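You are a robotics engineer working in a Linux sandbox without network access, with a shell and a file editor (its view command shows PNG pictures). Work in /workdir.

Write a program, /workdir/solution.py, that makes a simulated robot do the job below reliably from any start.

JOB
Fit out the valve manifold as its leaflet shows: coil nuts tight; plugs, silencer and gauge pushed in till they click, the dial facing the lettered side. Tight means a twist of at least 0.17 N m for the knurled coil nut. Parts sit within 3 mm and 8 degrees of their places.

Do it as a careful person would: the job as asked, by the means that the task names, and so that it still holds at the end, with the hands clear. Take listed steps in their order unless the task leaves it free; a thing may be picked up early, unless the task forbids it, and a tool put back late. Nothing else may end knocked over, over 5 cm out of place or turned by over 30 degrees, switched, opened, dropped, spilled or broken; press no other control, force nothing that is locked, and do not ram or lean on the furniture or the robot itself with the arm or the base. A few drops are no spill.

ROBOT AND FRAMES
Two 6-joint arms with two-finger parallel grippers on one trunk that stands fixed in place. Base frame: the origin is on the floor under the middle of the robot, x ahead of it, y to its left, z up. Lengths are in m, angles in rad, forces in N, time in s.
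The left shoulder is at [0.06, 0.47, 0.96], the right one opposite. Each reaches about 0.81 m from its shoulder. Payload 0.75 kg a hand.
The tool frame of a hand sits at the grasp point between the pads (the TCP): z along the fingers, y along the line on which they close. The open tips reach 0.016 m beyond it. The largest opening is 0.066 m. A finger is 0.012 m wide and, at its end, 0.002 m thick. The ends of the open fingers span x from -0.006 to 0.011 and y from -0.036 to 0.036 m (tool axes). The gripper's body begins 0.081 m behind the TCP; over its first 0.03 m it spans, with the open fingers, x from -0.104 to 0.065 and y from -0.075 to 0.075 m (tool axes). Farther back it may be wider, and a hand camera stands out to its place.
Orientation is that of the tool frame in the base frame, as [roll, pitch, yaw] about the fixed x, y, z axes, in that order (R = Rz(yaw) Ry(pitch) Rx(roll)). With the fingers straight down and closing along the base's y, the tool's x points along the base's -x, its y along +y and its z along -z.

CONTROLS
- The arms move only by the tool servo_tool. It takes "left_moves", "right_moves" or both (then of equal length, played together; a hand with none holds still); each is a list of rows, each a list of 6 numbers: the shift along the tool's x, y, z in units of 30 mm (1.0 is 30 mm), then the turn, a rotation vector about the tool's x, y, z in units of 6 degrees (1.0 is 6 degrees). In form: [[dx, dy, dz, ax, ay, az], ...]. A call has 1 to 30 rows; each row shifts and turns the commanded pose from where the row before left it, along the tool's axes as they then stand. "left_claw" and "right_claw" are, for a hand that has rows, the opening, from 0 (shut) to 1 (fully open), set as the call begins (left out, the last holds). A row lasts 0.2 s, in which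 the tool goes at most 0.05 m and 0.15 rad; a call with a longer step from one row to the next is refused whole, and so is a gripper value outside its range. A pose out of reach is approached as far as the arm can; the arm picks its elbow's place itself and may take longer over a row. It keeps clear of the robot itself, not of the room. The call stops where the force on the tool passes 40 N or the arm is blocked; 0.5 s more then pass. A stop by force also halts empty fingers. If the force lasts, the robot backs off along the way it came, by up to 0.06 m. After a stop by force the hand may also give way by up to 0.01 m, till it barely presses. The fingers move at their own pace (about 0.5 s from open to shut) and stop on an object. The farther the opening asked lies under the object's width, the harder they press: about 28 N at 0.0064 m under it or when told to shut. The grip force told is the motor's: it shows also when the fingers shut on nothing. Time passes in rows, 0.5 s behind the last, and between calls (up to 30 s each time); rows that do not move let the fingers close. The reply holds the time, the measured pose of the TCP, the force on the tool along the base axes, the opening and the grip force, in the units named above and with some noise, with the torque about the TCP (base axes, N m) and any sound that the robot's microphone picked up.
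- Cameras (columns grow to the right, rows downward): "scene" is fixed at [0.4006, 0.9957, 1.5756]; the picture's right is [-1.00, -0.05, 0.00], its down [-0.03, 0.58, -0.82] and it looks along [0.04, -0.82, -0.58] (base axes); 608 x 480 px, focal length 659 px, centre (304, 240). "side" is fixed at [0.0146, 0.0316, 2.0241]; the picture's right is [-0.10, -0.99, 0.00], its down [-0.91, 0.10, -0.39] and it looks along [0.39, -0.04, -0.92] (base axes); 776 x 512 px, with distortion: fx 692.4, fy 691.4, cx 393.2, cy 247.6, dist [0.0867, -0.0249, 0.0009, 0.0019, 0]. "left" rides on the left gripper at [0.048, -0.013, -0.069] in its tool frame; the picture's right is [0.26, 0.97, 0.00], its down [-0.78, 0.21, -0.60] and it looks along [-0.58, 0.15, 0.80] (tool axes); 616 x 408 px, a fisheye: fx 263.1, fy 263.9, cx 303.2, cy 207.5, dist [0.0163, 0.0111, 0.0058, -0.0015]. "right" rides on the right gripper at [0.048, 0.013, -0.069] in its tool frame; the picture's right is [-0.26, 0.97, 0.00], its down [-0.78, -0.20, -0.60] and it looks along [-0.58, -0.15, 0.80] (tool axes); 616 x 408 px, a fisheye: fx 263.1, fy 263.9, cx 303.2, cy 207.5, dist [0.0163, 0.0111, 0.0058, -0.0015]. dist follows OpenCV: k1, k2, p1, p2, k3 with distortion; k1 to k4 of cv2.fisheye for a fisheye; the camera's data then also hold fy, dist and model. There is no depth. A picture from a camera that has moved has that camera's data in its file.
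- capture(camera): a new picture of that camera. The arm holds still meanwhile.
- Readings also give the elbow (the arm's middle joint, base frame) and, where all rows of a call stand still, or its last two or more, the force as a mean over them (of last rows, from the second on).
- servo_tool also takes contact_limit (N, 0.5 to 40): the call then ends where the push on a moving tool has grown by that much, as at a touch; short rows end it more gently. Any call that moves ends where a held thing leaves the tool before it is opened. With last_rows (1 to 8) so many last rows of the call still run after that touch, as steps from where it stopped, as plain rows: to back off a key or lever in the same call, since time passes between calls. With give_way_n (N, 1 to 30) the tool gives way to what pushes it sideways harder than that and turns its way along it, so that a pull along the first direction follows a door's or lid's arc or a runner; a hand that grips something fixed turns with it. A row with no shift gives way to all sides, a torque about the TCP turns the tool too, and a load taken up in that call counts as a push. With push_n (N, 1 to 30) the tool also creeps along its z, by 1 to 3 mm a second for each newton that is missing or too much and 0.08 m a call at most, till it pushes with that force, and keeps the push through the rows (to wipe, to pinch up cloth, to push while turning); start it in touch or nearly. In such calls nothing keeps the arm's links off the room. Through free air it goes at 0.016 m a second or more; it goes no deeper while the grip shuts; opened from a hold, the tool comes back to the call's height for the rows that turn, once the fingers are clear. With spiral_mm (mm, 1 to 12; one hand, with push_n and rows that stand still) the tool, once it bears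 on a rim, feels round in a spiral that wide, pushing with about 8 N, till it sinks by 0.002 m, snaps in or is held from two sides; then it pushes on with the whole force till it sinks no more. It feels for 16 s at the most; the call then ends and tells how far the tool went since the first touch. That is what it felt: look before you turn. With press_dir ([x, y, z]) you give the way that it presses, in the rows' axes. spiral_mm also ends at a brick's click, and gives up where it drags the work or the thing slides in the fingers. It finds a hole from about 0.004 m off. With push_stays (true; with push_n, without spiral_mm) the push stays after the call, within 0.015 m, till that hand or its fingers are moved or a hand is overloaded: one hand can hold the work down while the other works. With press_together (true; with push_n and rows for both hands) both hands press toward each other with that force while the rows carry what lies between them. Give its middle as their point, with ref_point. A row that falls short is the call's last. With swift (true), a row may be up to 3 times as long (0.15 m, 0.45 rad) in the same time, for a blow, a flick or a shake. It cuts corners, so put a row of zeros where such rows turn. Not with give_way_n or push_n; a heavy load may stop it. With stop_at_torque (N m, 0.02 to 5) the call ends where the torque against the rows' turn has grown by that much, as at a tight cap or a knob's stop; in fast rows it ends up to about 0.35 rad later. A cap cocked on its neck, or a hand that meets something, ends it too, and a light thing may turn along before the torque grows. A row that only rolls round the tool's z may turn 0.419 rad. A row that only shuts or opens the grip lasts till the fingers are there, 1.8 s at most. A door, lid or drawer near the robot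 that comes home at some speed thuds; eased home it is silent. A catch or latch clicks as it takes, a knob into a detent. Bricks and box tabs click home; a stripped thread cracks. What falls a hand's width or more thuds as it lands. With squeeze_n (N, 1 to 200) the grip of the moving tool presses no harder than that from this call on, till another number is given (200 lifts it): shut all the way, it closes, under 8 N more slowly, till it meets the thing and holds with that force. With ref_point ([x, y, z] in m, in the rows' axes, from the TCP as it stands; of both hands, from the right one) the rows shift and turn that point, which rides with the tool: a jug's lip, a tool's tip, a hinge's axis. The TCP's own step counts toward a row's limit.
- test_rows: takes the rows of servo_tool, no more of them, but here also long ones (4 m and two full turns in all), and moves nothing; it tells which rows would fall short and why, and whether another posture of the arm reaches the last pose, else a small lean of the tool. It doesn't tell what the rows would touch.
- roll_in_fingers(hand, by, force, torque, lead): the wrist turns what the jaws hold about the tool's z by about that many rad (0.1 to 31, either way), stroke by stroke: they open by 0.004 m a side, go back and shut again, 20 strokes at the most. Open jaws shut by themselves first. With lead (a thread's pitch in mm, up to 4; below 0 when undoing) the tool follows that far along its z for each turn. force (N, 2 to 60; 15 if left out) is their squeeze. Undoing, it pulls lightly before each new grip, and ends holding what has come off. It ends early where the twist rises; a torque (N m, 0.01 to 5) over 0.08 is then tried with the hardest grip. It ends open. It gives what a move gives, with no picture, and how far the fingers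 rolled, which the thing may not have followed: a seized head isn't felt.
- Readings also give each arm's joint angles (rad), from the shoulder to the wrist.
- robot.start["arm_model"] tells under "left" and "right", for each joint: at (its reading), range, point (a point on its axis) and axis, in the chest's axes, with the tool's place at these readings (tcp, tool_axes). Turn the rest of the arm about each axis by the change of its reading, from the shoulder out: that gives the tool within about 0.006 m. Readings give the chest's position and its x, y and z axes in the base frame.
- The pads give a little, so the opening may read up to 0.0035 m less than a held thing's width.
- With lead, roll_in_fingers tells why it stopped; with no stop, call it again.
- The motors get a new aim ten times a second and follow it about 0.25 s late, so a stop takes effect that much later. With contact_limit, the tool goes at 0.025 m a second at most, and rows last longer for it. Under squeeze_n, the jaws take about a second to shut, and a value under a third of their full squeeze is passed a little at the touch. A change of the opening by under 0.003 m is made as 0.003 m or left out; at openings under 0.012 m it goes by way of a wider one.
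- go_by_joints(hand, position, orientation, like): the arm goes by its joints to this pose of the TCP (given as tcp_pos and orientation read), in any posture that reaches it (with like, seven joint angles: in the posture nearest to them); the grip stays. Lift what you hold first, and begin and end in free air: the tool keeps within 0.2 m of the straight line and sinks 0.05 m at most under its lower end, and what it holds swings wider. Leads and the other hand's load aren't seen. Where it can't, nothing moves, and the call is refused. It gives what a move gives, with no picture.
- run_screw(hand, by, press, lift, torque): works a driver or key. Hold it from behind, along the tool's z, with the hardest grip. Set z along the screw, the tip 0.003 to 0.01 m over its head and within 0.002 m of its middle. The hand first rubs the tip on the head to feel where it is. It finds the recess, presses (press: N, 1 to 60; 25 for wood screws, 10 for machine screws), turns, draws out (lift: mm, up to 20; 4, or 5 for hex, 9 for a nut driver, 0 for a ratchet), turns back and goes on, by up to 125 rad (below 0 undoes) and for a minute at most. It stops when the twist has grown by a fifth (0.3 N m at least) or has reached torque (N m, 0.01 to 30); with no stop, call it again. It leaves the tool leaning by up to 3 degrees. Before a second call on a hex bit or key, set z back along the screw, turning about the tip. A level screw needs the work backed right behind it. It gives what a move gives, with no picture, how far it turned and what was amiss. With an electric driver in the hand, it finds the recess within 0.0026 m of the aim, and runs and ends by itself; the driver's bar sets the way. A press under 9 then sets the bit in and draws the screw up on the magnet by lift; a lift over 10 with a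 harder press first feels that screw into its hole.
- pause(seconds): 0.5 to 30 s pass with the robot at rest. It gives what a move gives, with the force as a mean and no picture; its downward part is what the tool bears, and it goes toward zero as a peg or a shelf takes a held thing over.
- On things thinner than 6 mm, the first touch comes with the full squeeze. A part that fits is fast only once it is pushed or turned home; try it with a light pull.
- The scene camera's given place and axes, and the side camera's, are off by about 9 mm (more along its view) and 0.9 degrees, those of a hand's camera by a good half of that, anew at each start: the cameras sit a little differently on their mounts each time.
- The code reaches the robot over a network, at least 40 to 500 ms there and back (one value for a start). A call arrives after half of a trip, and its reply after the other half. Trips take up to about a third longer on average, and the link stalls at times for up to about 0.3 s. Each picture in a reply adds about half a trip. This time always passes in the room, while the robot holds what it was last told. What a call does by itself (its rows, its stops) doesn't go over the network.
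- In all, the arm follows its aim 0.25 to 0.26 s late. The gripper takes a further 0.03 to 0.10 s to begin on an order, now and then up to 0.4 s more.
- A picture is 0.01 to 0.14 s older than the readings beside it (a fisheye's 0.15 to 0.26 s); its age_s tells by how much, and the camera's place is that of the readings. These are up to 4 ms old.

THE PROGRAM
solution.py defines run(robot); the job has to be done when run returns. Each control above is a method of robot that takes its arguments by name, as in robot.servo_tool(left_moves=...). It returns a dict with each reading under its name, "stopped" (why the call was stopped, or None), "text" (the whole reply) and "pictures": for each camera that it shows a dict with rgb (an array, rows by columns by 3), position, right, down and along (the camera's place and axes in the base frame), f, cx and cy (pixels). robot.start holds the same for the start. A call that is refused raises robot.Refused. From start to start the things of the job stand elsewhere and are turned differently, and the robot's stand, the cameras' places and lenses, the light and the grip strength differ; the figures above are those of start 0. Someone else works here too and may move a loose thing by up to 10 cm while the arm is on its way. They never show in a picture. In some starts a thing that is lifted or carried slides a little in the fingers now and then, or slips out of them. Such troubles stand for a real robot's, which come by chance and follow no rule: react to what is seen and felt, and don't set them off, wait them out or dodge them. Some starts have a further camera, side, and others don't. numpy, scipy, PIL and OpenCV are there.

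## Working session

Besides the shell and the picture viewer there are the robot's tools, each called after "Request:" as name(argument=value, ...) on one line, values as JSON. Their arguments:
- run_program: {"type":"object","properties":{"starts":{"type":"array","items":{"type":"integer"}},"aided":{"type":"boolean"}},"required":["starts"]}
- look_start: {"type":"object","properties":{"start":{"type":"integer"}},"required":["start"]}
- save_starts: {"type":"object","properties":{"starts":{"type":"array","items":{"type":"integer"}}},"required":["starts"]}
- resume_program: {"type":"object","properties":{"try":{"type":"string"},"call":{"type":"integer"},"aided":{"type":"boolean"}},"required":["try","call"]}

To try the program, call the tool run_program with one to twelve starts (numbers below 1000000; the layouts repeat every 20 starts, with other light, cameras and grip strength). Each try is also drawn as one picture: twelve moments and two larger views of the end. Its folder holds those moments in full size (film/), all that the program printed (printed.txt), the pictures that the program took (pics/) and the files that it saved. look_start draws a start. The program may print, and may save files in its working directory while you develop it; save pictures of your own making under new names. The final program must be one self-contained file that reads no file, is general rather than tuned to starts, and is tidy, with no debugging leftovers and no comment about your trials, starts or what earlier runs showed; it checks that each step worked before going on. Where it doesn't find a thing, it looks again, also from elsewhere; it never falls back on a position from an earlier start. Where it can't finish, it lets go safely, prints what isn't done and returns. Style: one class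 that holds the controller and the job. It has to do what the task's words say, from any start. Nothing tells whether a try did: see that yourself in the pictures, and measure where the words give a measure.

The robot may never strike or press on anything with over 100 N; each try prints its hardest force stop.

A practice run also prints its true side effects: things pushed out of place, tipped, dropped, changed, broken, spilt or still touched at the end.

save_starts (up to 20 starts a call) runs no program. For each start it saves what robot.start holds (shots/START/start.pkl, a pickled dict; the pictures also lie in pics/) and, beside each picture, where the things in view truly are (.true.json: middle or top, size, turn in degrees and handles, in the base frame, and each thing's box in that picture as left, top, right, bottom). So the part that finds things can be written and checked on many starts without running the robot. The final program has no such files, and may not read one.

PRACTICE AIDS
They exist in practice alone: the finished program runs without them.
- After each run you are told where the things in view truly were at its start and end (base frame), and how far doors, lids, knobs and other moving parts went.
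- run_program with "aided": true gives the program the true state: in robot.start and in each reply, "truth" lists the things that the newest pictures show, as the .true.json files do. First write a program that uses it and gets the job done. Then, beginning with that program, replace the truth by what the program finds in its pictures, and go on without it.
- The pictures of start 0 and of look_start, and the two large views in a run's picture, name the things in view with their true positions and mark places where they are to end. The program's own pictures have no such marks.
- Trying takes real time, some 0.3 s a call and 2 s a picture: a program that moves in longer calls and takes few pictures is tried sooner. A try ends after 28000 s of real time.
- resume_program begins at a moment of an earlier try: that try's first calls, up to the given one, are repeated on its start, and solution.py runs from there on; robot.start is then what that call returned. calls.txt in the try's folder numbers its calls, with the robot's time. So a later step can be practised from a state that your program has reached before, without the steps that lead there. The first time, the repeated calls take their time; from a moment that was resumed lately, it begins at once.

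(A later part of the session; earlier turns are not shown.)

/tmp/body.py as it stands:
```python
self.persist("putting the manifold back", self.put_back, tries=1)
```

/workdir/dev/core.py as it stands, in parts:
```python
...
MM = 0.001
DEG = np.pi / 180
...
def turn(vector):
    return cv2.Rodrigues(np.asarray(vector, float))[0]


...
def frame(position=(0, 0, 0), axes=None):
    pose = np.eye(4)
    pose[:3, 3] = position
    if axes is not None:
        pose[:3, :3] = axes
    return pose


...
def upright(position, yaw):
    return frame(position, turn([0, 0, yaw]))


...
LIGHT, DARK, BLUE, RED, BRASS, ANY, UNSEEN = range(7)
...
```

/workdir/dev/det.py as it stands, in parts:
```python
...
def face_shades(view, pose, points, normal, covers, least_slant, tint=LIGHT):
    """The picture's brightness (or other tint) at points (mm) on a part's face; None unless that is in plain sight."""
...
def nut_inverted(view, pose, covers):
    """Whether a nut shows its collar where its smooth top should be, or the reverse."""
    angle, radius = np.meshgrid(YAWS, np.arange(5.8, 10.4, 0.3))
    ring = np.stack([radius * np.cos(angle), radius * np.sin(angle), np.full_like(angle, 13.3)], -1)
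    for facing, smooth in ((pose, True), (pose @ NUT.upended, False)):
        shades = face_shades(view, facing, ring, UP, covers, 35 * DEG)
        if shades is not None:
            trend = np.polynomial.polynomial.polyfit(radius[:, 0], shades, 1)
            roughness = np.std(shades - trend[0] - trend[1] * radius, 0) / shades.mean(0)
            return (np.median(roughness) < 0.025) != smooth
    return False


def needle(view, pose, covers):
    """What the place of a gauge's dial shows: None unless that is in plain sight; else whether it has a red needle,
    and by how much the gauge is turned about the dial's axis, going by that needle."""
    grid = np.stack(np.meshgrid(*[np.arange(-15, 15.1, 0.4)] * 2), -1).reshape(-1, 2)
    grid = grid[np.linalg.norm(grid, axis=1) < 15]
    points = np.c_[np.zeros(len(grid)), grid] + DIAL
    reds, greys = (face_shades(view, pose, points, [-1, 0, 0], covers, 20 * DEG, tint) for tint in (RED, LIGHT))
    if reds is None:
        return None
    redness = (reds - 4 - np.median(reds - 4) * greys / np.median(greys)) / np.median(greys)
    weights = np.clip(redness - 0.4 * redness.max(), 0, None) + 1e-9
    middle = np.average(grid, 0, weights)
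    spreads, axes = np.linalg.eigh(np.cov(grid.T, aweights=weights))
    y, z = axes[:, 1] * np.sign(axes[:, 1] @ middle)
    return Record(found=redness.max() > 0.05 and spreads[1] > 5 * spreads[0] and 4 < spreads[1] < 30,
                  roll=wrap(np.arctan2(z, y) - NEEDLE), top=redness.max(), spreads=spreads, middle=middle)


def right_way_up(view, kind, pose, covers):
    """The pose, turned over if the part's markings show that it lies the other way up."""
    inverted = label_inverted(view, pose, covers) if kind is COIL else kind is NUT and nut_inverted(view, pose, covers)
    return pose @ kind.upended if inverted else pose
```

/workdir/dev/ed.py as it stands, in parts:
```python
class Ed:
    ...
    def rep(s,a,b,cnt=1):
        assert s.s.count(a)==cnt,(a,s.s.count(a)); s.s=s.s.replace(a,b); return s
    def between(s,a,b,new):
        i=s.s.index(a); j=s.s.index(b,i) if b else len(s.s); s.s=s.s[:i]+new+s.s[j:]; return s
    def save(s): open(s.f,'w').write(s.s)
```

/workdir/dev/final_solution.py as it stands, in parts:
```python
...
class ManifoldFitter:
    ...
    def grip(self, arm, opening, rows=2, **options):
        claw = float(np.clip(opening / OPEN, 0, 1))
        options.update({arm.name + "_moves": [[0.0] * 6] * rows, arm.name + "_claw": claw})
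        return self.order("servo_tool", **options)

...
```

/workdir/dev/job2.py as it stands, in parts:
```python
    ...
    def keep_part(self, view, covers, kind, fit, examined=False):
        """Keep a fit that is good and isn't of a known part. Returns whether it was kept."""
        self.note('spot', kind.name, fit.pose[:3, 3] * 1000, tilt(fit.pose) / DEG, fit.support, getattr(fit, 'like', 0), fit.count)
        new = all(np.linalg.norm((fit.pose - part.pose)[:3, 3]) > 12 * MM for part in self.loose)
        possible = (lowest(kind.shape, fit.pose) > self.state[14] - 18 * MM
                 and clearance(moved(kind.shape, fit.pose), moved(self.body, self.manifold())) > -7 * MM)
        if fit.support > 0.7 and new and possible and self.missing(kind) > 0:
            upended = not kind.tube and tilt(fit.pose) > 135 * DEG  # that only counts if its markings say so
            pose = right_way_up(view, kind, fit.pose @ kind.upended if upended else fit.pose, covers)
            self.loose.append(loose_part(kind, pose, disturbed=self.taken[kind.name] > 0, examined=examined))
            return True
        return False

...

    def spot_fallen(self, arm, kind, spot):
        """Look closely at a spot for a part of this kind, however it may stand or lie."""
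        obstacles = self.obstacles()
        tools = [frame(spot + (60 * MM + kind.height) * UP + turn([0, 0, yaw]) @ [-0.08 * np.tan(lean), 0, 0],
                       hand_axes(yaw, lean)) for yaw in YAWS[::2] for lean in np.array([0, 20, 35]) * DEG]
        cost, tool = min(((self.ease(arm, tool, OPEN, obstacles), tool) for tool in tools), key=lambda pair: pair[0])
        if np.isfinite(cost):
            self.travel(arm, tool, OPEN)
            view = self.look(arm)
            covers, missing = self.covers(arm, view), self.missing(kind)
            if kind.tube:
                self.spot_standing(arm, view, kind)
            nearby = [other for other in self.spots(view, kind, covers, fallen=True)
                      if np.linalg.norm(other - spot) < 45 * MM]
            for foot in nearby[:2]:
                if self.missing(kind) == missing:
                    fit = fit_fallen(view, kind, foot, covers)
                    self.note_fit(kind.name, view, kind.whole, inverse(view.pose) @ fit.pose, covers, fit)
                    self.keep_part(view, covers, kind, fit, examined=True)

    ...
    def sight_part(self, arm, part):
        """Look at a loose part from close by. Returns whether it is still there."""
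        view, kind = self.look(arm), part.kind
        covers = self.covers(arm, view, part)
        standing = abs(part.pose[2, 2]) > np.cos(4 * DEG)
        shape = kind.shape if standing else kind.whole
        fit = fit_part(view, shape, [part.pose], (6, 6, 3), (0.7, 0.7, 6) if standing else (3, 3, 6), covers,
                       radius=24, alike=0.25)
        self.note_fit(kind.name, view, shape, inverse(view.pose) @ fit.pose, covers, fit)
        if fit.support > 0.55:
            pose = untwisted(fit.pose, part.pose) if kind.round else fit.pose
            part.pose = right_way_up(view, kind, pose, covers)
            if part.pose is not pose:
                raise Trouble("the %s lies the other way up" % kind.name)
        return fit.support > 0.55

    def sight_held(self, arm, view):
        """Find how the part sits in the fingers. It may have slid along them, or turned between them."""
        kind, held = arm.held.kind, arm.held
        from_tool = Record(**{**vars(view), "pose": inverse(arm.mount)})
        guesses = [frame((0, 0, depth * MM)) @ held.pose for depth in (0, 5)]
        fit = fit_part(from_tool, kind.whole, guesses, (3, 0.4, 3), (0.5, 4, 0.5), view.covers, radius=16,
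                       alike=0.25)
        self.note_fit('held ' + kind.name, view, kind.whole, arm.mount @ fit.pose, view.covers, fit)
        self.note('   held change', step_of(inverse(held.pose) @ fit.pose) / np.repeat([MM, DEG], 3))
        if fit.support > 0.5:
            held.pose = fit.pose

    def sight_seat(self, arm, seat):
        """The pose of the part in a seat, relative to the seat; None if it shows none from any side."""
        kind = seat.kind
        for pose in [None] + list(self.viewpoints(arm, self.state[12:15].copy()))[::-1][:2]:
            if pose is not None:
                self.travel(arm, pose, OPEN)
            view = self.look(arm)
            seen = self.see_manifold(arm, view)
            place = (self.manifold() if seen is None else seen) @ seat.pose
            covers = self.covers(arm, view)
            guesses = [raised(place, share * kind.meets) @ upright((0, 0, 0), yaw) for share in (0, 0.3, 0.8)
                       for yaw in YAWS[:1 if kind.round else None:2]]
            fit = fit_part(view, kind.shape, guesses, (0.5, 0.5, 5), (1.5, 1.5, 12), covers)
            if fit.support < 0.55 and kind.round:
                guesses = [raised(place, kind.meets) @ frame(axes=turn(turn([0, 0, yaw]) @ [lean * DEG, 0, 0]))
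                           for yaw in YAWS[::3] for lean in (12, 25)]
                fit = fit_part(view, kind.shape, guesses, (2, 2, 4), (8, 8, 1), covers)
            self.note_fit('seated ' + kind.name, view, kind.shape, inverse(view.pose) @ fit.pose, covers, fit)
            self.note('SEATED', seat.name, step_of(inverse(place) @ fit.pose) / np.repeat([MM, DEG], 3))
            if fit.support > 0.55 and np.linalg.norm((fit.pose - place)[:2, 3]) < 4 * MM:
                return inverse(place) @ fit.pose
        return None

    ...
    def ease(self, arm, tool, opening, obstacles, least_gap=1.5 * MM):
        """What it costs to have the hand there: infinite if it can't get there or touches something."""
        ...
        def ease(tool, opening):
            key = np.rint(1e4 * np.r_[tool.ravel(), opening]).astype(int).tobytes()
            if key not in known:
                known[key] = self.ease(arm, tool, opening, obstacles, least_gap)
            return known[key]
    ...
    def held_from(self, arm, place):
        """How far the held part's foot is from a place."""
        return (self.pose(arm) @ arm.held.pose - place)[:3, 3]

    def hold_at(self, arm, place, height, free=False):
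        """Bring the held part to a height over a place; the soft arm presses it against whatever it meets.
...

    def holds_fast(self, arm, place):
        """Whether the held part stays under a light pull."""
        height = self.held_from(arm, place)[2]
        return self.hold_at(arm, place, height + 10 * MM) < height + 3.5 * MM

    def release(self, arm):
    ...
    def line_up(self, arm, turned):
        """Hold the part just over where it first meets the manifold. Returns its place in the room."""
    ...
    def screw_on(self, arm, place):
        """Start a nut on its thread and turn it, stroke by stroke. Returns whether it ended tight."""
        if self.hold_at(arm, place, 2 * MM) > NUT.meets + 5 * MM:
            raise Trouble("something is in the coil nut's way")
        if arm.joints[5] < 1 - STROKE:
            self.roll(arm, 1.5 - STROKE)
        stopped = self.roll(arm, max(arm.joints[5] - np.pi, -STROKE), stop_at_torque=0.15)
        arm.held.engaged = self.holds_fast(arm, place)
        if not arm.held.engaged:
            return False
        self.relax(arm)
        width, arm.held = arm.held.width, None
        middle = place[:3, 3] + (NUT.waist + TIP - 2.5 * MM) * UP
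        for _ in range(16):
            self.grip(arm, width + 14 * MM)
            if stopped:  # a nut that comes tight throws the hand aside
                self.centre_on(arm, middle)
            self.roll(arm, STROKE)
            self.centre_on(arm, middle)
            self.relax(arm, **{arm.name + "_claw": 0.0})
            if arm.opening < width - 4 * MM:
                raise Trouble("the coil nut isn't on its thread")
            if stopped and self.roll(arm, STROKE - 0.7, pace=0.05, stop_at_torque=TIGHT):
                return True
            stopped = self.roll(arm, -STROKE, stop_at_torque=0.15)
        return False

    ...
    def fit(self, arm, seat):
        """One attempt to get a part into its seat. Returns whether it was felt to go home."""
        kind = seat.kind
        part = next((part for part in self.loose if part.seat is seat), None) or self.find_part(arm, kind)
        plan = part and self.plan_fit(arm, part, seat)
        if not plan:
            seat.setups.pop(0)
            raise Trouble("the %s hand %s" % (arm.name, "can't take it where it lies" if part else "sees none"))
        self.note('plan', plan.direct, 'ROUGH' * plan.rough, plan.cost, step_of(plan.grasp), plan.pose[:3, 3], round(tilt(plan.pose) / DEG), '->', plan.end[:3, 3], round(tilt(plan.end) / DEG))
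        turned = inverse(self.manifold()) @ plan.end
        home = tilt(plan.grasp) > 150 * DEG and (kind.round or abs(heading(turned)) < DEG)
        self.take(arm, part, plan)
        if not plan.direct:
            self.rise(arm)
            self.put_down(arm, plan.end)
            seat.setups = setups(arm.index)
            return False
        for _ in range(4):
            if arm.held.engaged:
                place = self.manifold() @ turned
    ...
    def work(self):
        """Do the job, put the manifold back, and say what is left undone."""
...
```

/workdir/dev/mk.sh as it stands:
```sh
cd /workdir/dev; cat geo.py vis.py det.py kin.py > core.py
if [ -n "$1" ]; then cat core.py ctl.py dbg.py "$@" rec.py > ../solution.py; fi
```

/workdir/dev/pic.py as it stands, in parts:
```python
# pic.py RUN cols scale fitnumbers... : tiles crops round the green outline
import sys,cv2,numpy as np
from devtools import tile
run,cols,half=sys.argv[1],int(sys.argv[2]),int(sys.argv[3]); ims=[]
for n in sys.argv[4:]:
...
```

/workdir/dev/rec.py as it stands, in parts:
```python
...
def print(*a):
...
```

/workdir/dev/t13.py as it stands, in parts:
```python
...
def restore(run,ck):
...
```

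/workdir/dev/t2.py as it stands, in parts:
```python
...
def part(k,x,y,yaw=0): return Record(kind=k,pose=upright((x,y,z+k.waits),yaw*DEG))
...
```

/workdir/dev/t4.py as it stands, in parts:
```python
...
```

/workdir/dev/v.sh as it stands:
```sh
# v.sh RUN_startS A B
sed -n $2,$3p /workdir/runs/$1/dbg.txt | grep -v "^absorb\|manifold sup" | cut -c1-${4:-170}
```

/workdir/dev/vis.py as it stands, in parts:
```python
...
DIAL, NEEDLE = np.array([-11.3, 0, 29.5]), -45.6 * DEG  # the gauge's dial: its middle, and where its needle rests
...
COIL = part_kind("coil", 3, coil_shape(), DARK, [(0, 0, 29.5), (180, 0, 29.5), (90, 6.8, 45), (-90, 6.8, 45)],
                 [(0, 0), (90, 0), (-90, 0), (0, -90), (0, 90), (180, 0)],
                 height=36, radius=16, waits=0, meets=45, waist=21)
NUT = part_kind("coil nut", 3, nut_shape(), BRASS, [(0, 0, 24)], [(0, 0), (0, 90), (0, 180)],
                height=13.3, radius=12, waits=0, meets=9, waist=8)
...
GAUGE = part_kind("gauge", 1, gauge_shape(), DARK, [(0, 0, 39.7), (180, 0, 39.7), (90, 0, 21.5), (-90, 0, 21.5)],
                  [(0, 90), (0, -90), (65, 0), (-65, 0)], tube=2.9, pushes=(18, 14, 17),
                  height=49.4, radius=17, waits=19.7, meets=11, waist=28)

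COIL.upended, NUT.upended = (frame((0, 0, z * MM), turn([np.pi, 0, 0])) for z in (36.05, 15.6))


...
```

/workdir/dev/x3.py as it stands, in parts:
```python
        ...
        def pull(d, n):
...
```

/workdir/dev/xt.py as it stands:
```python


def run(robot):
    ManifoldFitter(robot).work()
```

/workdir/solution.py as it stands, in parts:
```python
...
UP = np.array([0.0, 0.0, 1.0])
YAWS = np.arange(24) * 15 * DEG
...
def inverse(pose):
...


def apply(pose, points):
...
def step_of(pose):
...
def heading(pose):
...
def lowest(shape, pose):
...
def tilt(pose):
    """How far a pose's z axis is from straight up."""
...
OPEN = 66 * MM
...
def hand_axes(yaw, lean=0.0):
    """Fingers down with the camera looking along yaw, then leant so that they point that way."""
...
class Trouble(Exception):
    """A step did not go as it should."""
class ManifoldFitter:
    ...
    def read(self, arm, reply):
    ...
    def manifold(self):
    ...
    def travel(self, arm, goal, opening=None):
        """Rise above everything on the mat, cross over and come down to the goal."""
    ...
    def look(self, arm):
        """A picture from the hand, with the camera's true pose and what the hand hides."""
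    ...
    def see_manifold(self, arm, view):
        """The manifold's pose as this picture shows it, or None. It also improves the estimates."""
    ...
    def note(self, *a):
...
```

```bash
cd /workdir/dev; cp job2.py old/job2_c11.py; cp det.py old/det_c11.py; cp vis.py old/vis_c11.py; cat ed.py; python3 - <<'E'
from ed import Ed
Ed('vis.py').rep('''COIL.upended, NUT.upended = (frame((0, 0, z * MM), turn([np.pi, 0, 0])) for z in (36.05, 15.6))
''','''# The turns after which a part has nearly the same outline, so that only its markings tell.
COIL.flip, NUT.flip = (frame((0, 0, z * MM), turn([np.pi, 0, 0])) for z in (36.05, 15.6))
GAUGE.flip = upright((-0.7 * MM, 0, 0), np.pi)
''').save()
Ed('det.py').rep('(pose @ NUT.upended, False)','(pose @ NUT.flip, False)').between('def needle(view','    return pose @ kind.upended if inverted else pose','''def needle(view, pose, covers):
    """What the place of a gauge's dial shows: None unless that is in plain sight; else whether it has a red needle,
    and the gauge's pose, turned about the dial's axis to suit that needle."""
    grid = np.stack(np.meshgrid(*[np.arange(-15, 15.1, 0.4)] * 2), -1).reshape(-1, 2)
    grid = grid[np.linalg.norm(grid, axis=1) < 15]
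    points = np.c_[np.zeros(len(grid)), grid] + DIAL
    reds, greys = (face_shades(view, pose, points, [-1, 0, 0], covers, 20 * DEG, tint) for tint in (RED, LIGHT))
    if reds is None:
        return None
    redness = (reds - 4 - np.median(reds - 4) * greys / np.median(greys)) / np.median(greys)
    weights = np.clip(redness - 0.4 * redness.max(), 0, None) + 1e-9
    (across, along), axes = np.linalg.eigh(np.cov(grid.T, aweights=weights))
    y, z = axes[:, 1] * np.sign(axes[:, 1] @ np.average(grid, 0, weights))
    roll = frame(DIAL * MM, turn([np.arctan2(z, y) - NEEDLE, 0, 0])) @ frame(-DIAL * MM)
    return Record(found=redness.max() > 0.05 and across < 1.8 and 4 < along < 30, pose=pose @ roll)


def gauge_reversed(view, pose, covers):
    """Whether a gauge shows its dial where its back should be, or the reverse; None if it shows neither."""
    for facing, dial in ((pose, True), (pose @ GAUGE.flip, False)):
        shown = needle(view, facing, covers)
        if shown is not None:
            return bool(shown.found) != dial
    return None


def right_way_round(view, kind, pose, covers):
    """The pose, flipped if the part's markings show that it lies the other way round."""
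    test = {COIL.name: label_inverted, NUT.name: nut_inverted, GAUGE.name: gauge_reversed}.get(kind.name)
    return pose @ kind.flip if test and test(view, pose, covers) else pose
@@@''').save()
E
tail -8 det.py
```

```text
class Ed:
    def __init__(s,f): s.f=f; s.s=open(f).read()
    def rep(s,a,b,cnt=1):
        assert s.s.count(a)==cnt,(a,s.s.count(a)); s.s=s.s.replace(a,b); return s
    def between(s,a,b,new):
        i=s.s.index(a); j=s.s.index(b,i) if b else len(s.s); s.s=s.s[:i]+new+s.s[j:]; return s
    def save(s): open(s.f,'w').write(s.s)
    return None


def right_way_round(view, kind, pose, covers):
    """The pose, flipped if the part's markings show that it lies the other way round."""
    test = {COIL.name: label_inverted, NUT.name: nut_inverted, GAUGE.name: gauge_reversed}.get(kind.name)
    return pose @ kind.flip if test and test(view, pose, covers) else pose
@@@    return pose @ kind.upended if inverted else pose
```

```bash
cd /workdir/dev; python3 - <<'E'
from ed import Ed
Ed('det.py').rep('@@@    return pose @ kind.upended if inverted else pose','').save()
e=Ed('job2.py')
e.rep('''        possible = (lowest(kind.shape, fit.pose) > self.state[14] - 18 * MM
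                 and clearance''','''        possible = (lowest(kind.shape, fit.pose) > self.state[14] - 18 * MM
                    and clearance''')
e.rep('right_way_up(view, kind, fit.pose @ kind.upended if upended else fit.pose, covers)','right_way_round(view, kind, fit.pose @ kind.flip if upended else fit.pose, covers)')
e.between('    def spot_fallen(','            view = self.look(arm)\n            covers, missing','''    def peer_at(self, arm, top, yaws, leans):
        """Bring the open hand over a point, facing it along the handiest of these headings. Returns whether it can."""
        obstacles = self.obstacles()
        tools = [frame(top + turn([0, 0, yaw]) @ [-0.08 * np.tan(lean), 0, 60 * MM], hand_axes(yaw, lean))
                 for yaw in yaws for lean in np.array(leans) * DEG]
        cost, tool = min(((self.ease(arm, tool, OPEN, obstacles), tool) for tool in tools), key=lambda pair: pair[0])
        if np.isfinite(cost):
            self.travel(arm, tool, OPEN)
        return np.isfinite(cost)

    def spot_fallen(self, arm, kind, spot):
        """Look closely at a spot for a part of this kind, however it may stand or lie."""
        if self.peer_at(arm, spot + kind.height * UP, YAWS[::2], (0, 20, 35)):
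''')
e.rep('''            part.pose = right_way_up(view, kind, pose, covers)
            if part.pose is not pose:
                raise Trouble("the %s lies the other way up" % kind.name)''','''            part.pose = right_way_round(view, kind, pose, covers)
            if part.pose is not pose:
                raise Trouble("the %s lies the other way round" % kind.name)''')
e.rep('''        if fit.support > 0.5:
            held.pose = fit.pose
''','''        if fit.support > 0.5:
            held.pose = fit.pose
        dial = kind is GAUGE and needle(from_tool, held.pose, view.covers)
        if dial and dial.found:
            self.note('   needle', step_of(inverse(held.pose) @ dial.pose)[3] / DEG)
            held.pose = dial.pose
''')
e.between('        kind = seat.kind\n        for pose in [None]','            view = self.look(arm)\n            seen = self.see_manifold(arm, view)\n            place = (self','''        kind, top = seat.kind, apply(self.manifold() @ seat.pose, seat.kind.height * UP)
        for swing in (None, 0, 50, -50):
            if swing is not None and not self.peer_at(arm, top, [self.state[15] + swing * DEG], (20, 35)):
                continue
''')
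e.rep('''            if fit.support > 0.55 and np.linalg.norm((fit.pose - place)[:2, 3]) < 4 * MM:
                return inverse(place) @ fit.pose
''','''            found = inverse(place) @ fit.pose
            reverse = kind is GAUGE and gauge_reversed(view, fit.pose, covers)
            self.note('   reverse', reverse)
            if fit.support > 0.55 and np.linalg.norm(found[:2, 3]) < 4 * MM and reverse is not None:
                return found @ kind.flip if reverse else found
''')
e.rep('''    def holds_fast(self, arm, place):
        """Whether the held part stays under a light pull."""
        height = self.held_from(arm, place)[2]
        return self.hold_at(arm, place, height + 10 * MM) < height + 3.5 * MM
''','''    def holds_fast(self, arm, place, lift=10 * MM):
        """Whether the held part stays where it is, as the soft arm tries to lift it."""
        height = self.held_from(arm, place)[2]
        return self.hold_at(arm, place, height + lift) < height + 0.35 * lift
''')
e.rep('''        arm.held.engaged = self.holds_fast(arm, place)
        if not arm.held.engaged:
            return False
''','''        arm.held.engaged = self.holds_fast(arm, place)
        if arm.held.engaged and self.held_from(arm, place)[2] > NUT.meets:  # it may only have jammed on the stem
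            arm.held.engaged = self.holds_fast(arm, place, 7 * MM)
        if not arm.held.engaged:
            return False
''')
e.rep('''        home = tilt(plan.grasp) > 150 * DEG and (kind.round or abs(heading(turned)) < DEG)
''','''        # A gauge can't be turned once it has clicked: after a mishap, it is first looked at in its port.
        facing = kind.round or abs(heading(turned)) < DEG and not part.disturbed
        home = facing and tilt(plan.grasp) > 150 * DEG
''')
e.save()
E
grep -n "upended\|right_way_up" *.py | grep -v "^t[0-9]\|^core\|^final_sol\|^a[0-9]\|^x[0-9]"; sh mk.sh job1.py job2.py xt.py; python3 -c "
import ast;ast.parse(open('../solution.py').read())"; sed -n '/def sight_seat/,/return None/p' job2.py
```

```text
job2.py:43:            upended = not kind.tube and tilt(fit.pose) > 135 * DEG  # that only counts if its markings say so
job2.py:44:            pose = right_way_round(view, kind, fit.pose @ kind.flip if upended else fit.pose, covers)
    def sight_seat(self, arm, seat):
        """The pose of the part in a seat, relative to the seat; None if it shows none from any side."""
        kind, top = seat.kind, apply(self.manifold() @ seat.pose, seat.kind.height * UP)
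        for swing in (None, 0, 50, -50):
            if swing is not None and not self.peer_at(arm, top, [self.state[15] + swing * DEG], (20, 35)):
                continue
            view = self.look(arm)
            seen = self.see_manifold(arm, view)
            place = (self.manifold() if seen is None else seen) @ seat.pose
            covers = self.covers(arm, view)
            guesses = [raised(place, share * kind.meets) @ upright((0, 0, 0), yaw) for share in (0, 0.3, 0.8)
                       for yaw in YAWS[:1 if kind.round else None:2]]
            fit = fit_part(view, kind.shape, guesses, (0.5, 0.5, 5), (1.5, 1.5, 12), covers)
            if fit.support < 0.55 and kind.round:
                guesses = [raised(place, kind.meets) @ frame(axes=turn(turn([0, 0, yaw]) @ [lean * DEG, 0, 0]))
                           for yaw in YAWS[::3] for lean in (12, 25)]
                fit = fit_part(view, kind.shape, guesses, (2, 2, 4), (8, 8, 1), covers)
            self.note_fit('seated ' + kind.name, view, kind.shape, inverse(view.pose) @ fit.pose, covers, fit)
            self.note('SEATED', seat.name, step_of(inverse(place) @ fit.pose) / np.repeat([MM, DEG], 3))
            found = inverse(place) @ fit.pose
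            reverse = kind is GAUGE and gauge_reversed(view, fit.pose, covers)
            self.note('   reverse', reverse)
            if fit.support > 0.55 and np.linalg.norm(found[:2, 3]) < 4 * MM and reverse is not None:
                return found @ kind.flip if reverse else found
        return None
```

```bash
cd /workdir/dev; sed -n 1,30p t13.py; cat res.sh
```

```text
from t4 import *
import base64
def restore(run,ck):
    F0=fitter(run); return ManifoldFitter.restore(F0.robot, base64.b64encode(open(sorted(glob.glob('/workdir/runs/%s*'%run))[0]+'/ck_%s.pkl'%ck,'rb').read()))
if __name__=='__main__':
  for run,ck,kind,p,r in (('038_start58','silencerinportR',GAUGE,[604.27,-198.99,775.32],[49.97,79.06,-50.38]),('038_start62','pluginportA',PLUG,[393.16,-104.92,788.74],[24.65,88.87,-23.91])):
    F=restore(run,ck); arm=F.arms[1]
    F.loose=[q for q in F.loose if q.kind is not kind]
    part=Record(kind=kind,pose=frame(np.array(p)*MM,turn(np.array(r)*DEG)),seat=None,disturbed=True)
    print(part.pose, lowest(kind.shape,part.pose), F.state[12:], np.array(F.holder_spots))
    obst=F.solids(part)+moved(F.body,F.manifold())
    for w in F.grasps(part,0):
        tool=w.pose@w.grasp; hand=moved(hand_shape(w.width+.006),tool)
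        if F.joints_for(arm,tool) is not None: print(w.rank,round(180-tilt(tool)/DEG),tool[:3,2],'gap %.1f'%(1e3*clearance(hand,obst)),'%.1f'%F.ease(arm,tool,w.width+.006,obst))
# usage: res.sh RUN CHECKPOINT BODYFILE files...   (BODYFILE: body of run(), with `self`)
cd /workdir/dev
run=$1; ck=$2; body=$3; shift 3
{ echo; echo; echo "def run(robot):"; echo "    self = ManifoldFitter.restore(robot, '$(base64 -w0 ../runs/$run/ck_$ck.pkl)')"; echo "    left, right = self.arms"; sed 's/^/    /' $body; } > /tmp/tail.py
sh mk.sh "$@" /tmp/tail.py
python3 -c "import ast;ast.parse(open('/workdir/solution.py').read())"
grep "CHECKPOINT $ck " ../runs/$run/dbg.txt
```

```bash
cd /workdir/dev; cat > t22.py <<'E'
from t13 import *
for ck,hand,names in (('coil3',0,range(6)),('pluginportA',1,range(6,10)),('coil3',1,range(10)),('pluginportA',0,range(10))):
    F=restore('041_start76',ck); arm=F.arms[hand]; print(ck,arm.name,F.state[12:])
    F.travel=lambda arm,tool,o: None
    for i in names:
        seat=F.seats[i]; top=apply(F.manifold()@seat.pose,seat.kind.height*UP)
        print('  ',seat.name,[[int(F.peer_at(arm,top,[F.state[15]+s*DEG],(l,))) for l in (20,35)] for s in (0,50,-50)])
E
python3 t22.py
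```

```text
coil3 left [ 0.41  0.1   0.75 -0.01]
   coil 1 [[1, 1], [1, 0], [1, 1]]
   coil 2 [[1, 1], [1, 1], [1, 1]]
   coil 3 [[1, 1], [1, 1], [1, 1]]
   coil nut 1 [[1, 1], [1, 0], [1, 1]]
   coil nut 2 [[1, 1], [1, 1], [1, 1]]
   coil nut 3 [[1, 1], [1, 1], [1, 1]]
pluginportA right [ 0.43 -0.06  0.75  0.01]
   plug in port A [[1, 1], [1, 1], [1, 0]]
   plug in port B [[1, 1], [1, 1], [1, 1]]
   silencer in port R [[1, 1], [1, 1], [1, 1]]
   gauge in port P [[1, 1], [1, 1], [0, 0]]
coil3 right [ 0.41  0.1   0.75 -0.01]
   coil 1 [[1, 1], [1, 1], [0, 0]]
   coil 2 [[0, 0], [1, 1], [0, 0]]
   coil 3 [[0, 0], [0, 1], [0, 0]]
   coil nut 1 [[1, 1], [1, 1], [0, 0]]
   coil nut 2 [[0, 0], [1, 1], [0, 0]]
   coil nut 3 [[0, 0], [0, 1], [0, 0]]
   plug in port A [[0, 0], [1, 1], [0, 0]]
   plug in port B [[1, 1], [1, 1], [0, 0]]
   silencer in port R [[1, 1], [1, 1], [0, 0]]
   gauge in port P [[0, 0], [0, 1], [0, 0]]
pluginportA left [ 0.43 -0.06  0.75  0.01]
   coil 1 [[0, 0], [0, 0], [0, 1]]
   coil 2 [[0, 1], [0, 0], [1, 1]]
   coil 3 [[1, 1], [0, 0], [1, 1]]
   coil nut 1 [[0, 0], [0, 0], [0, 1]]
   coil nut 2 [[0, 1], [0, 0], [1, 1]]
   coil nut 3 [[1, 1], [0, 0], [1, 1]]
   plug in port A [[1, 1], [0, 0], [1, 1]]
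   plug in port B [[0, 1], [0, 0], [1, 1]]
   silencer in port R [[0, 0], [0, 0], [1, 1]]
   gauge in port P [[1, 1], [0, 0], [1, 1]]
```

```bash
cd /workdir/dev; sed -i 's/for swing in (None, 0, 50, -50):/for swing in (None, 0, 50, -50, 100):/' job2.py; printf 'self.fit_out = self.fit_all\nself.work()\n' > /tmp/body.py; sh res.sh 041_start76 silencerinportR /tmp/body.py job1.py job2.py; grep "CHECKPOINT silencer" ../runs/041_start6[79]/dbg.txt
```

```text
CHECKPOINT silencerinportR call 470 clock 4258
../runs/041_start67/dbg.txt:CHECKPOINT silencerinportR call 365 clock 3829
../runs/041_start69/dbg.txt:CHECKPOINT silencerinportR call 388 clock 3885
```

Request:
resume_program(try="041_start76", call=470)

```text
start 76: the program ran to its end; ended at 1139 s after 56 calls; force stops 0; side effects: none; picture: runs/042_start76/film.png
truly, at the start (base frame, m): solenoid coil middle [0.572, 0.267, 0.766], turned -20.0 degrees; solenoid coil middle [0.577, 0.193, 0.766], turned -98.0 degrees; solenoid coil middle [0.571, 0.121, 0.766], turned -170.0 degrees; knurled coil nut middle [0.49, 0.26, 0.755], turned -90.0 degrees; knurled coil nut middle [0.49, 0.194, 0.755], turned -90.0 degrees; knurled coil nut middle [0.49, 0.128, 0.755], turned -90.0 degrees; pressure gauge middle [0.59, -0.21, 0.787], turned -90.0 degrees; blanking plug middle [0.52, -0.21, 0.772], turned -90.0 degrees; blanking plug middle [0.52, -0.29, 0.772], turned -90.0 degrees; bronze silencer middle [0.59, -0.29, 0.78], turned -90.0 degrees; valve kit board middle [0.52, -0.03, 0.754], turned -90.0 degrees; valve manifold middle [0.55, -0.03, 0.79], turned -90.0 degrees
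truly, at the end (base frame, m): solenoid coil middle [0.582, 0.018, 0.806], turned -91.0 degrees; solenoid coil middle [0.581, -0.038, 0.806], turned -91.0 degrees; solenoid coil middle [0.581, -0.094, 0.806], turned -91.0 degrees; knurled coil nut middle [0.575, 0.018, 0.832], turned -142.0 degrees; knurled coil nut middle [0.574, -0.038, 0.832], turned 114.0 degrees; knurled coil nut middle [0.573, -0.094, 0.832], turned 27.0 degrees; pressure gauge middle [0.523, 0.029, 0.82], turned -91.0 degrees; blanking plug middle [0.523, -0.019, 0.805], turned -77.0 degrees; blanking plug middle [0.522, -0.061, 0.805], turned -60.0 degrees; bronze silencer middle [0.521, -0.103, 0.813], turned -73.0 degrees; sliding jaw middle [0.61, 0.478, 0.751], turned 92.0 degrees; fixed jaw middle [0.61, 0.542, 0.751], turned 92.0 degrees; clamping knob middle [0.697, 0.458, 0.758], turned -90.0 degrees; aluminium billet middle [0.701, 0.54, 0.757], turned 2.0 degrees
```

```bash
cd /workdir/dev; sh v.sh 042_start76 1 90 170
```

```text
plan True  7.22 [-0.    0.    0.04 -0.    2.97 -0.  ] [ 0.59 -0.22  0.77] 0 -> [0.4  0.01 0.8 ] 0
 #1[1030] r servo 13 claw=0.81 p [ 583.5 -216.9  846.9] F [5 2 4] w 53.5 g 0 Tz -0.02 
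fit124 gauge sup 0.9 0.98 118 [ 588.42 -214.44  764.81] [-0.06  0.08 -0.22]
 #3[1034] r servo 10  p [ 586.5 -213.   807.4] F [5 1 4] w 53.5 g 0 Tz -0.01 
fit125 gauge sup 0.93 0.97 124 [ 588.3  -214.02  765.6 ] [-0.05  0.07 -0.23]
   pick miss [-0.56  0.95 -2.32  0.32  0.25 -0.17]
   pick miss [-0.56  0.95 -2.32  0.32  0.25 -0.17]
 #5[1036] r servo 4 claw=0.00 p [ 586.5 -213.3  806.6] F [2 1 8] w 38.6 g 32 Tz -0.04 
 #6[1037] r servo 5  p [ 585.  -213.7  850.1] F [-1  0 -7] w 38.6 g 32 Tz -0.03 
 #7[1041] r servo 15  p [396.    6.1 891.2] F [-12 -20  -4] w 38.6 g 32 Tz 0.05 
fit126 held gauge sup 0.67 0.95 137 [398.51   5.56 848.67] [-0.44 -0.6   0.12]
   held change [ 0.61  0.09 -1.55 -0.07 -0.53 -0.03]
   needle 4.15
   line [ 0.62  1.17 48.72]
 #9[1044] r servo 8  p [397.7   8.1 865.5] F [-12 -22  -3] w 38.6 g 31 Tz 0.04 
   at [ 2.17  0.4  23.16]
fit128 held gauge sup 0.82 0.97 136 [400.19   6.9  823.04] [-0.1  -0.62  0.18]
   held change [ 0.15  0.02  0.05 -0.02 -0.27 -0.  ]
   needle -0.22
   line [ 2.5   0.37 22.92]
 #11[1046] r servo 3  p [395.8   7.9 863.5] F [ 3  6 -4] w 38.6 g 32 Tz 0.01 
   at [ 0.07  0.73 21.07]
 #12[1048] r servo 5  p [396.2   7.8 854. ] F [ 8 15 13] w 38.3 g 32 Tz -0.06 
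   at [ 0.6   0.5  11.65]
 #13[1055] r servo 10 push_n=18.00 spiral_mm=3.50 p [395.9   3.6 844.6] F [-1 -2  1] w 38.3 g 32 Tz -0.02 stopped in row 10 (right hand): it sank and bears again, or is h
 #14[1058] r servo 10 push_n=14.00 p [398.5   4.7 843.7] F [ 1  6 16] w 38.3 g 32 Tz -0.10 
 #15[1059] r servo 6 contact_limit=1.00 p [397.6   4.4 844.1] F [ -7 -13  -3] w 38.3 g 32 Tz 0.06 stopped in row 2 (right hand): the force on the tool changed by as much 
   felt [ 3.99 -1.3   1.88]
 #16[1061] r servo 10 push_n=17.00 p [398.4   6.6 841.8] F [-11 -15  18] w 38.6 g 32 Tz -0.04 
 #17[1062] r servo 6 contact_limit=1.00 p [398.5   7.1 841.3] F [-1 -2  1] w 38.6 g 32 Tz 0.01 stopped in row 3 (right hand): the force on the tool changed by as much as 
   felt [ 5.4   1.94 -0.86]
 #18[1064] r servo 4  p [394.8   5.8 852.9] F [-12 -20  -2] w 38.6 g 32 Tz 0.08 
   at [-0.86 -1.44 10.49]
 #19[1066] r servo 5  p [395.9   7.3 901.8] F [13 20 -1] w 38.6 g 32 Tz 0.00 
 #20[1067] r servo 2  p [395.5   6.5 890.2] F [4 5 3] w 38.6 g 32 Tz -0.02 
fit130 held gauge sup 0.69 0.94 143 [393.88   5.76 850.11] [ 0.1   6.12 -0.63]
   held change [-3.66  0.18  2.35 -0.04  6.09 -0.64]
   needle -1.49
   line [-4.05 -1.48 51.12]
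 #22[1070] r servo 9  p [396.5   8.8 863.9] F [11 21 -1] w 38.6 g 32 Tz -0.08 
   at [ 1.31  1.97 24.9 ]
fit132 held gauge sup 0.9 0.92 144 [399.29   8.29 823.82] [ 0.02 -0.25 -0.09]
   held change [ 0.1  -0.08 -0.   -0.12 -0.13 -0.1 ]
   needle 0.01
   line [ 1.31  1.71 23.92]
 #24[1072] r servo 3  p [395.2   5.9 857.7] F [10 22 -2] w 38.6 g 32 Tz -0.02 
   at [-0.35 -1.08 17.88]
 #25[1074] r servo 4  p [395.1   6.9 849.3] F [-4 -6  4] w 38.6 g 32 Tz -0.11 
   at [-0.27 -0.27  9.48]
 #26[1079] r servo 10 push_n=18.00 spiral_mm=3.50 p [396.2   8.  839.7] F [-2 -2  2] w 38.6 g 32 Tz 0.15 stopped in row 10 (right hand): it sank and bears again, or is he
 #27[1080] r servo 2 claw=0.83 p [396.2   8.  839.7] F [-1  0  1] w 54.8 g 0 Tz 0.00 
 #28[1082] r servo 5  p [396.    7.3 888.6] F [-1 -2 -8] w 54.8 g 0 Tz 0.08 
fit135 seated gauge sup 0.85 0.95 118 [398.43   6.13 801.97] [-0.12  0.27  0.47]
SEATED gauge in port P [ 0.12  0.03  0.67 -0.1   0.61  0.19]
   reverse False
CHECKPOINT gaugeinportP call 29 clock 7863
slide miss [-122.75  -28.99   -0.1     0.      0.     10.05]
 #30[1088] r servo 19  p [ 359.6 -419.   994.9] F [10  2  1] w 54.8 g 0 Tz 0.01 
 #31[1089] l servo 2 claw=0.36 p [ 360.7  421.9 1000. ] F [2 0 3] w 23.5 g 0 Tz -0.04 
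 #32[1094] l servo 23  p [338.7 -20.1 804.6] F [ 0 -3  4] w 23.5 g 0 Tz 0.20 
slide miss [-122.41  -28.96   -0.39    0.      0.      9.05]
 #34[1096] r servo 2 claw=0.36 p [ 358.  -420.3  994.6] F [ 5  2 -1] w 23.8 g 0 Tz 0.01 
 #35[1100] r servo 16  p [ 364.7 -158.9  821.1] F [2 2 5] w 23.8 g 0 Tz -0.03 
slide miss [-122.62  -29.03   -0.64    0.      0.      8.42]
 #37[1102] l servo 5  p [362.5 -34.7 784.6] F [-5 11  3] w 23.5 g 0 Tz 0.00 
 #38[1104] r servo 6  p [ 379.8 -152.6  781.6] F [-6 -6  4] w 23.8 g 0 Tz -0.02 
 #39[1106] l servo 7  p [363.5 -36.1 783.8] F [-16   4   2] w 22.7 g 0 Tz -0.11 
 #39[1106] r servo 7  p [ 382.2 -152.4  781.7] F [-14  -8   3] w 24.3 g 2 Tz 0.18 
   miss [0. 0. 0.] pull [11.68  2.73  3.5 ]
   miss [0. 0. 0.] pull [7.79 1.82 3.5 ]
 #40[1108] l servo 7  p [377.6 -34.  786.1] F [-22  11   4] w 22.4 g 0 Tz 0.01 
 #40[1108] r servo 7  p [ 400.4 -148.1  781.5] F [-19 -14   4] w 24.3 g 2 Tz 0.20 
   miss [ 3.4   2.1  -2.22] pull [12.49  3.01  2.39]
   miss [-0.8  -0.07  0.17] pull [7.5  1.75 3.58]
 #41[1110] l servo 7  p [392.2 -29.3 785.1] F [-20   5   4] w 22.1 g 0 Tz 0.06 
 #41[1110] r servo 7  p [ 415.6 -143.7  781.3] F [-22 -13   5] w 24.6 g 3 Tz 0.23 
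```

```bash
cd /workdir/dev; sh v.sh 041_start76 850 900 150; python3 pic.py 042_start76 2 260 126 128 130 132
```

```text
 #476[1036] r servo 5  p [ 584.3 -213.7  848.8] F [-3  0 -7] w 38.6 g 32 Tz 0.03 
 #477[1040] r servo 15  p [394.9   4.3 887.9] F [-11 -20  -4] w 38.6 g 31 Tz 0.04 
fit126 held gauge sup 0.71 0.95 134 [398.7    3.78 847.67] [-0.66 -1.58  0.31]
   held change [ 0.93 -0.05 -0.63  0.03 -1.13  0.08]
   line [ 0.8  -2.56 47.45]
 #479[1043] r servo 8  p [397.5   7.3 864.2] F [1 2 3] w 38.6 g 32 Tz -0.08 
   at [ 2.15  1.19 23.83]
fit128 held gauge sup 0.74 0.95 134 [400.15   7.45 823.78] [0.34 0.13 0.51]
   held change [ 0.11 -0.02 -0.05 -0.03 -0.09  0.04]
   line [ 2.65  0.78 24.12]
 #481[1045] r servo 3  p [397.6   5.  861. ] F [14 20 -1] w 38.6 g 32 Tz 0.01 
   at [ 3.12 -1.66 21.09]
fit130 held gauge sup 0.68 0.95 134 [400.58   4.93 820.6 ] [-0.08 -0.29  0.56]
   held change [-0.05 -0.01 -0.03 -0.02  0.1   0.03]
   line [ 2.58 -1.5  20.79]
 #483[1047] r servo 3  p [394.5   5.9 853.5] F [-5 -8  0] w 38.6 g 32 Tz 0.09 
   at [-0.79 -0.89 13.43]
 #484[1048] r servo 3  p [395.2   8.7 850.9] F [ 7 13 12] w 38.3 g 33 Tz -0.04 
   at [ 0.09  2.43 10.88]
 #485[1055] r servo 10 push_n=18.00 spiral_mm=3.50 p [398.2  11.2 842.7] F [-3 -4 -1] w 38.3 g 32 Tz 0.08 stopped in row 10 (right hand): it sank and 
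 #486[1056] r servo 5  p [398.6  10.6 890.1] F [-2 -2 -8] w 38.3 g 32 Tz 0.00 
 #487[1057] r servo 2  p [395.5   7.3 890.2] F [-12 -20  -5] w 38.3 g 32 Tz -0.02 
fit132 held gauge sup 0.65 0.9 140 [395.84   7.22 850.47] [-0.06  4.05  0.5 ]
   held change [-2.44 -0.    0.62  0.01  4.   -0.  ]
   line [-1.94  0.96 51.02]
 #489[1061] r servo 9  p [393.6   6.4 864.3] F [ 5  9 -4] w 38.3 g 32 Tz 0.02 
   at [-1.14  0.27 25.28]
fit134 held gauge sup 0.66 0.88 140 [396.63   6.51 824.62] [0.21 0.12 0.55]
   held change [ 0.01  0.02 -0.01 -0.01  0.02  0.05]
   line [-1.63  0.33 25.08]
 #491[1063] r servo 3  p [394.    6.5 856.3] F [1 1 2] w 38.3 g 32 Tz -0.06 
   at [-1.12  0.23 17.27]
 #492[1064] r servo 4  p [395.7   6.9 849.6] F [ 5 12 13] w 38.3 g 32 Tz -0.09 
   at [ 0.86  0.71 10.54]
 #493[1071] r servo 10 push_n=18.00 spiral_mm=3.50 p [397.9  -0.3 835.9] F [ 0  0 -1] w 38.3 g 32 Tz 0.04 stopped in row 10 (right hand): it sank and 
 #494[1073] r servo 5  p [398.6  -0.1 883.3] F [-1 -2 -7] w 38.3 g 32 Tz -0.01 
 #495[1074] r servo 3  p [393.2   6.  889.8] F [ -8 -14  -2] w 38.3 g 32 Tz 0.00 
fit136 held gauge sup 0.53 0.7 145 [390.9    5.95 851.76] [-0.11  9.56  0.59]
   held change [-5.32  0.02  1.57  0.    9.39 -0.01]
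```

View /tmp/a.jpg

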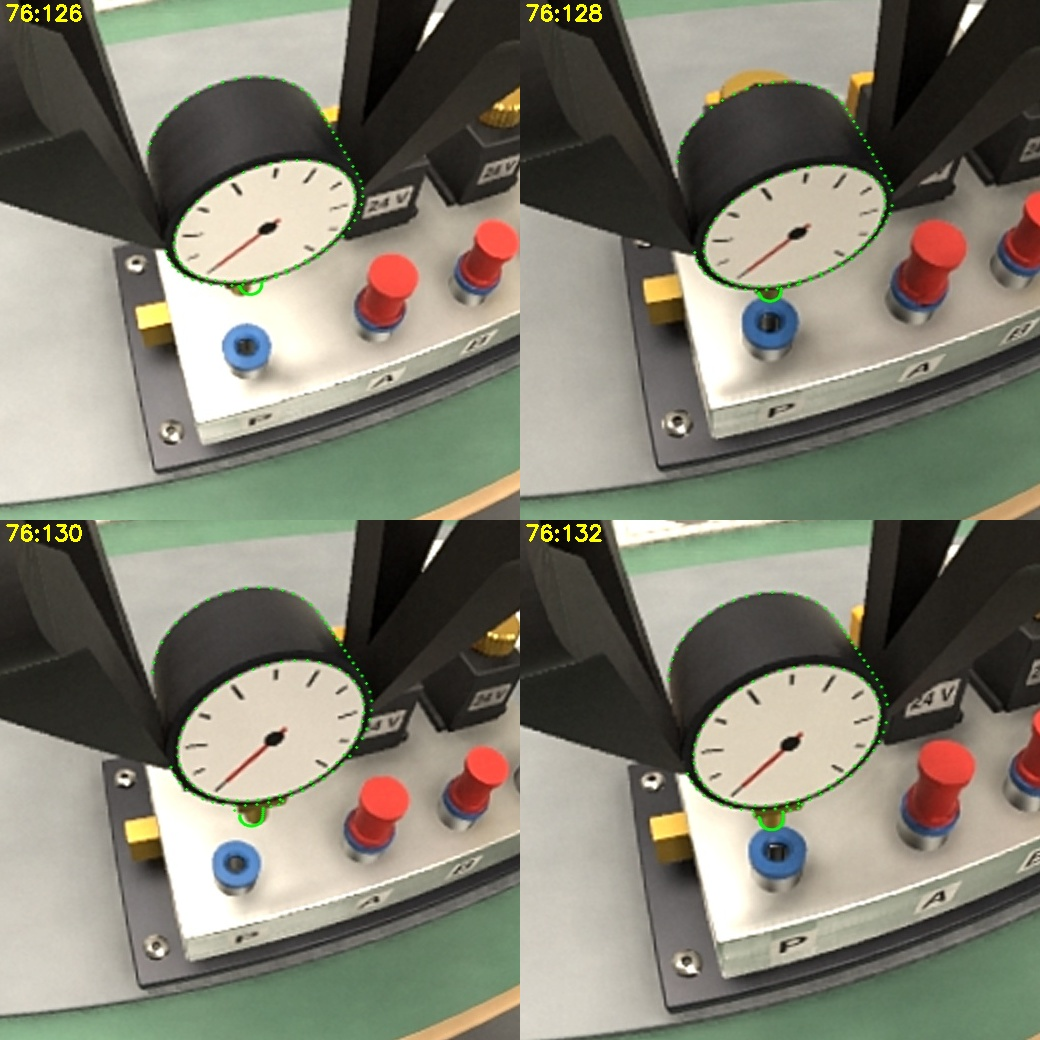

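```bash
cd /workdir/dev; cat xd.py; cat drop.py
```

```text
def run(robot):
    self = ManifoldFitter(robot)
    rng = np.random.default_rng(int(robot.start['pictures']['scene']['rgb'].sum()) % 100000)
    RATE = {'coil': 0.3, 'coil nut': 0.3, 'plug': 0.4, 'silencer': 0.6, 'gauge': 0.6}
    dropped, line_up = Counter(), self.line_up

    def dropping(arm, turned):
        name = arm.held.kind.name
        if dropped[name] < 2 and rng.random() < RATE[name]:
            dropped[name] += 1
            p, a, mode = self.pose(arm), rng.uniform(-1, 1, 4), rng.choice(3, p=[0.5, 0.25, 0.25])
            goal = raised(self.manifold() @ turned, 0.055) @ inverse(arm.held.pose)
            if mode == 0:
                q = frame(p[:3, 3] + [0.004 * a[0], 0.004 * a[1], 0], turn([0.12 * a[2], -0.12 * abs(a[3]), 0]) @ p[:3, :3])
                if self.joints_for(arm, q) is not None:
                    self.go(arm, q)
            else:
                share = 1 if mode == 2 else rng.uniform(0.3, 0.9)
                xy = p[:3, 3] + share * (goal - p)[:3, 3]
                self.travel(arm, frame([xy[0] + 0.004 * a[0], xy[1] + 0.004 * a[1], goal[2, 3] if mode == 2 else self.state[14] + CLEAR], goal[:3, :3]))
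            print('DROP', name, mode, np.round(self.pose(arm)[:3, 3] * 1000))
            held, arm.held = arm.held, None
            self.grip(arm, arm.opening + 10 * MM); arm.held = held
            self.grip(arm, 0, rows=4)
        return line_up(arm, turned)
    self.line_up = dropping

    def fit_all():
        for seat in list(self.seats):
            try:
                self.persist("fitting the " + seat.name, self.fill, seat, tries=14)
            except Trouble as t:
                print('FAILED', t)
            if not seat.filled:
                print('FAILED', seat.name); seat.filled = True
            self.checkpoint(seat.name.replace(' ', ''))
    self.fit_all = fit_all
    self.put_back = lambda: None
    self.work()
import types
_rise = self.rise; _dropped = Counter(); _rng = np.random.default_rng(SEED)
def rise(arm, height=45 * MM):
    _rise(arm, height)
    if arm.held is not None and not arm.held.engaged and _dropped[arm.held.kind.name] < DROPS.get(arm.held.kind.name, 0):
        _dropped[arm.held.kind.name] += 1
        p = self.pose(arm); a = _rng.uniform(-1, 1, 3)
        self.go(arm, frame(p[:3, 3] + [-0.02 + 0.02 * a[0], 0.02 * a[1], 0.005], turn(turn([0, 0, bearing(arm, p[:3, 3])]) @ [0, -LEAN * abs(a[2]), 0]) @ p[:3, :3]))
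        print('DROP', arm.held.kind.name)
        held, arm.held = arm.held, None
        self.grip(arm, arm.opening + 10 * MM); arm.held = held
        self.grip(arm, 0, rows=4)
self.rise = rise
```

```bash
cd /workdir/dev; cat > gd.py <<'E'
rng = np.random.default_rng(SEED); line_up, dropped = self.line_up, []
def dropping(arm, turned):
    if not dropped:
        dropped.append(1); a = rng.uniform(-1, 1, 5)
        self.travel(arm, frame([0.44 + 0.03 * a[0], -0.27 + 0.03 * a[1], self.state[14] + 0.065], hand_axes(1.5 * a[2], 0) @ turn([0.25 * a[3], 0.25 * a[4], 0])))
        print('DROP')
        held, arm.held = arm.held, None
        self.grip(arm, arm.opening + 10 * MM); arm.held = held
        self.grip(arm, 0, rows=4)
    return line_up(arm, turned)
self.line_up = dropping
self.fit_out = self.fit_all; self.put_back = lambda: None
self.work()
E
sed 's/SEED/1/' gd.py > /tmp/body.py; sh res.sh 041_start76 silencerinportR /tmp/body.py job1.py job2.py
```

```text
CHECKPOINT silencerinportR call 470 clock 4258
```

Request:
resume_program(try="041_start76", call=470)

```text
start 76: the program ran to its end; ended at 1214 s after 74 calls; force stops 0; side effects: none; picture: runs/043_start76/film.png
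truly, at the start (base frame, m): solenoid coil middle [0.572, 0.267, 0.766], turned -20.0 degrees; solenoid coil middle [0.577, 0.193, 0.766], turned -98.0 degrees; solenoid coil middle [0.571, 0.121, 0.766], turned -170.0 degrees; knurled coil nut middle [0.49, 0.26, 0.755], turned -90.0 degrees; knurled coil nut middle [0.49, 0.194, 0.755], turned -90.0 degrees; knurled coil nut middle [0.49, 0.128, 0.755], turned -90.0 degrees; pressure gauge middle [0.59, -0.21, 0.787], turned -90.0 degrees; blanking plug middle [0.52, -0.21, 0.772], turned -90.0 degrees; blanking plug middle [0.52, -0.29, 0.772], turned -90.0 degrees; bronze silencer middle [0.59, -0.29, 0.78], turned -90.0 degrees; valve kit board middle [0.52, -0.03, 0.754], turned -90.0 degrees; valve manifold middle [0.55, -0.03, 0.79], turned -90.0 degrees
truly, at the end (base frame, m): solenoid coil middle [0.456, -0.001, 0.806], turned -90.0 degrees; solenoid coil middle [0.457, -0.058, 0.806], turned -89.0 degrees; solenoid coil middle [0.458, -0.113, 0.806], turned -89.0 degrees; knurled coil nut middle [0.45, -0.001, 0.832], turned -140.0 degrees; knurled coil nut middle [0.45, -0.057, 0.832], turned 116.0 degrees; knurled coil nut middle [0.451, -0.113, 0.832], turned 28.0 degrees; pressure gauge middle [0.397, 0.008, 0.82], turned -89.0 degrees; blanking plug middle [0.398, -0.04, 0.805], turned -75.0 degrees; blanking plug middle [0.399, -0.082, 0.805], turned -58.0 degrees; bronze silencer middle [0.399, -0.124, 0.813], turned -72.0 degrees; sliding jaw middle [0.61, 0.478, 0.751], turned 92.0 degrees; fixed jaw middle [0.61, 0.542, 0.751], turned 92.0 degrees; clamping knob middle [0.697, 0.458, 0.758], turned -90.0 degrees; valve manifold middle [0.428, -0.058, 0.79], turned -89.0 degrees; aluminium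 billet middle [0.701, 0.54, 0.757], turned 2.0 degrees
```

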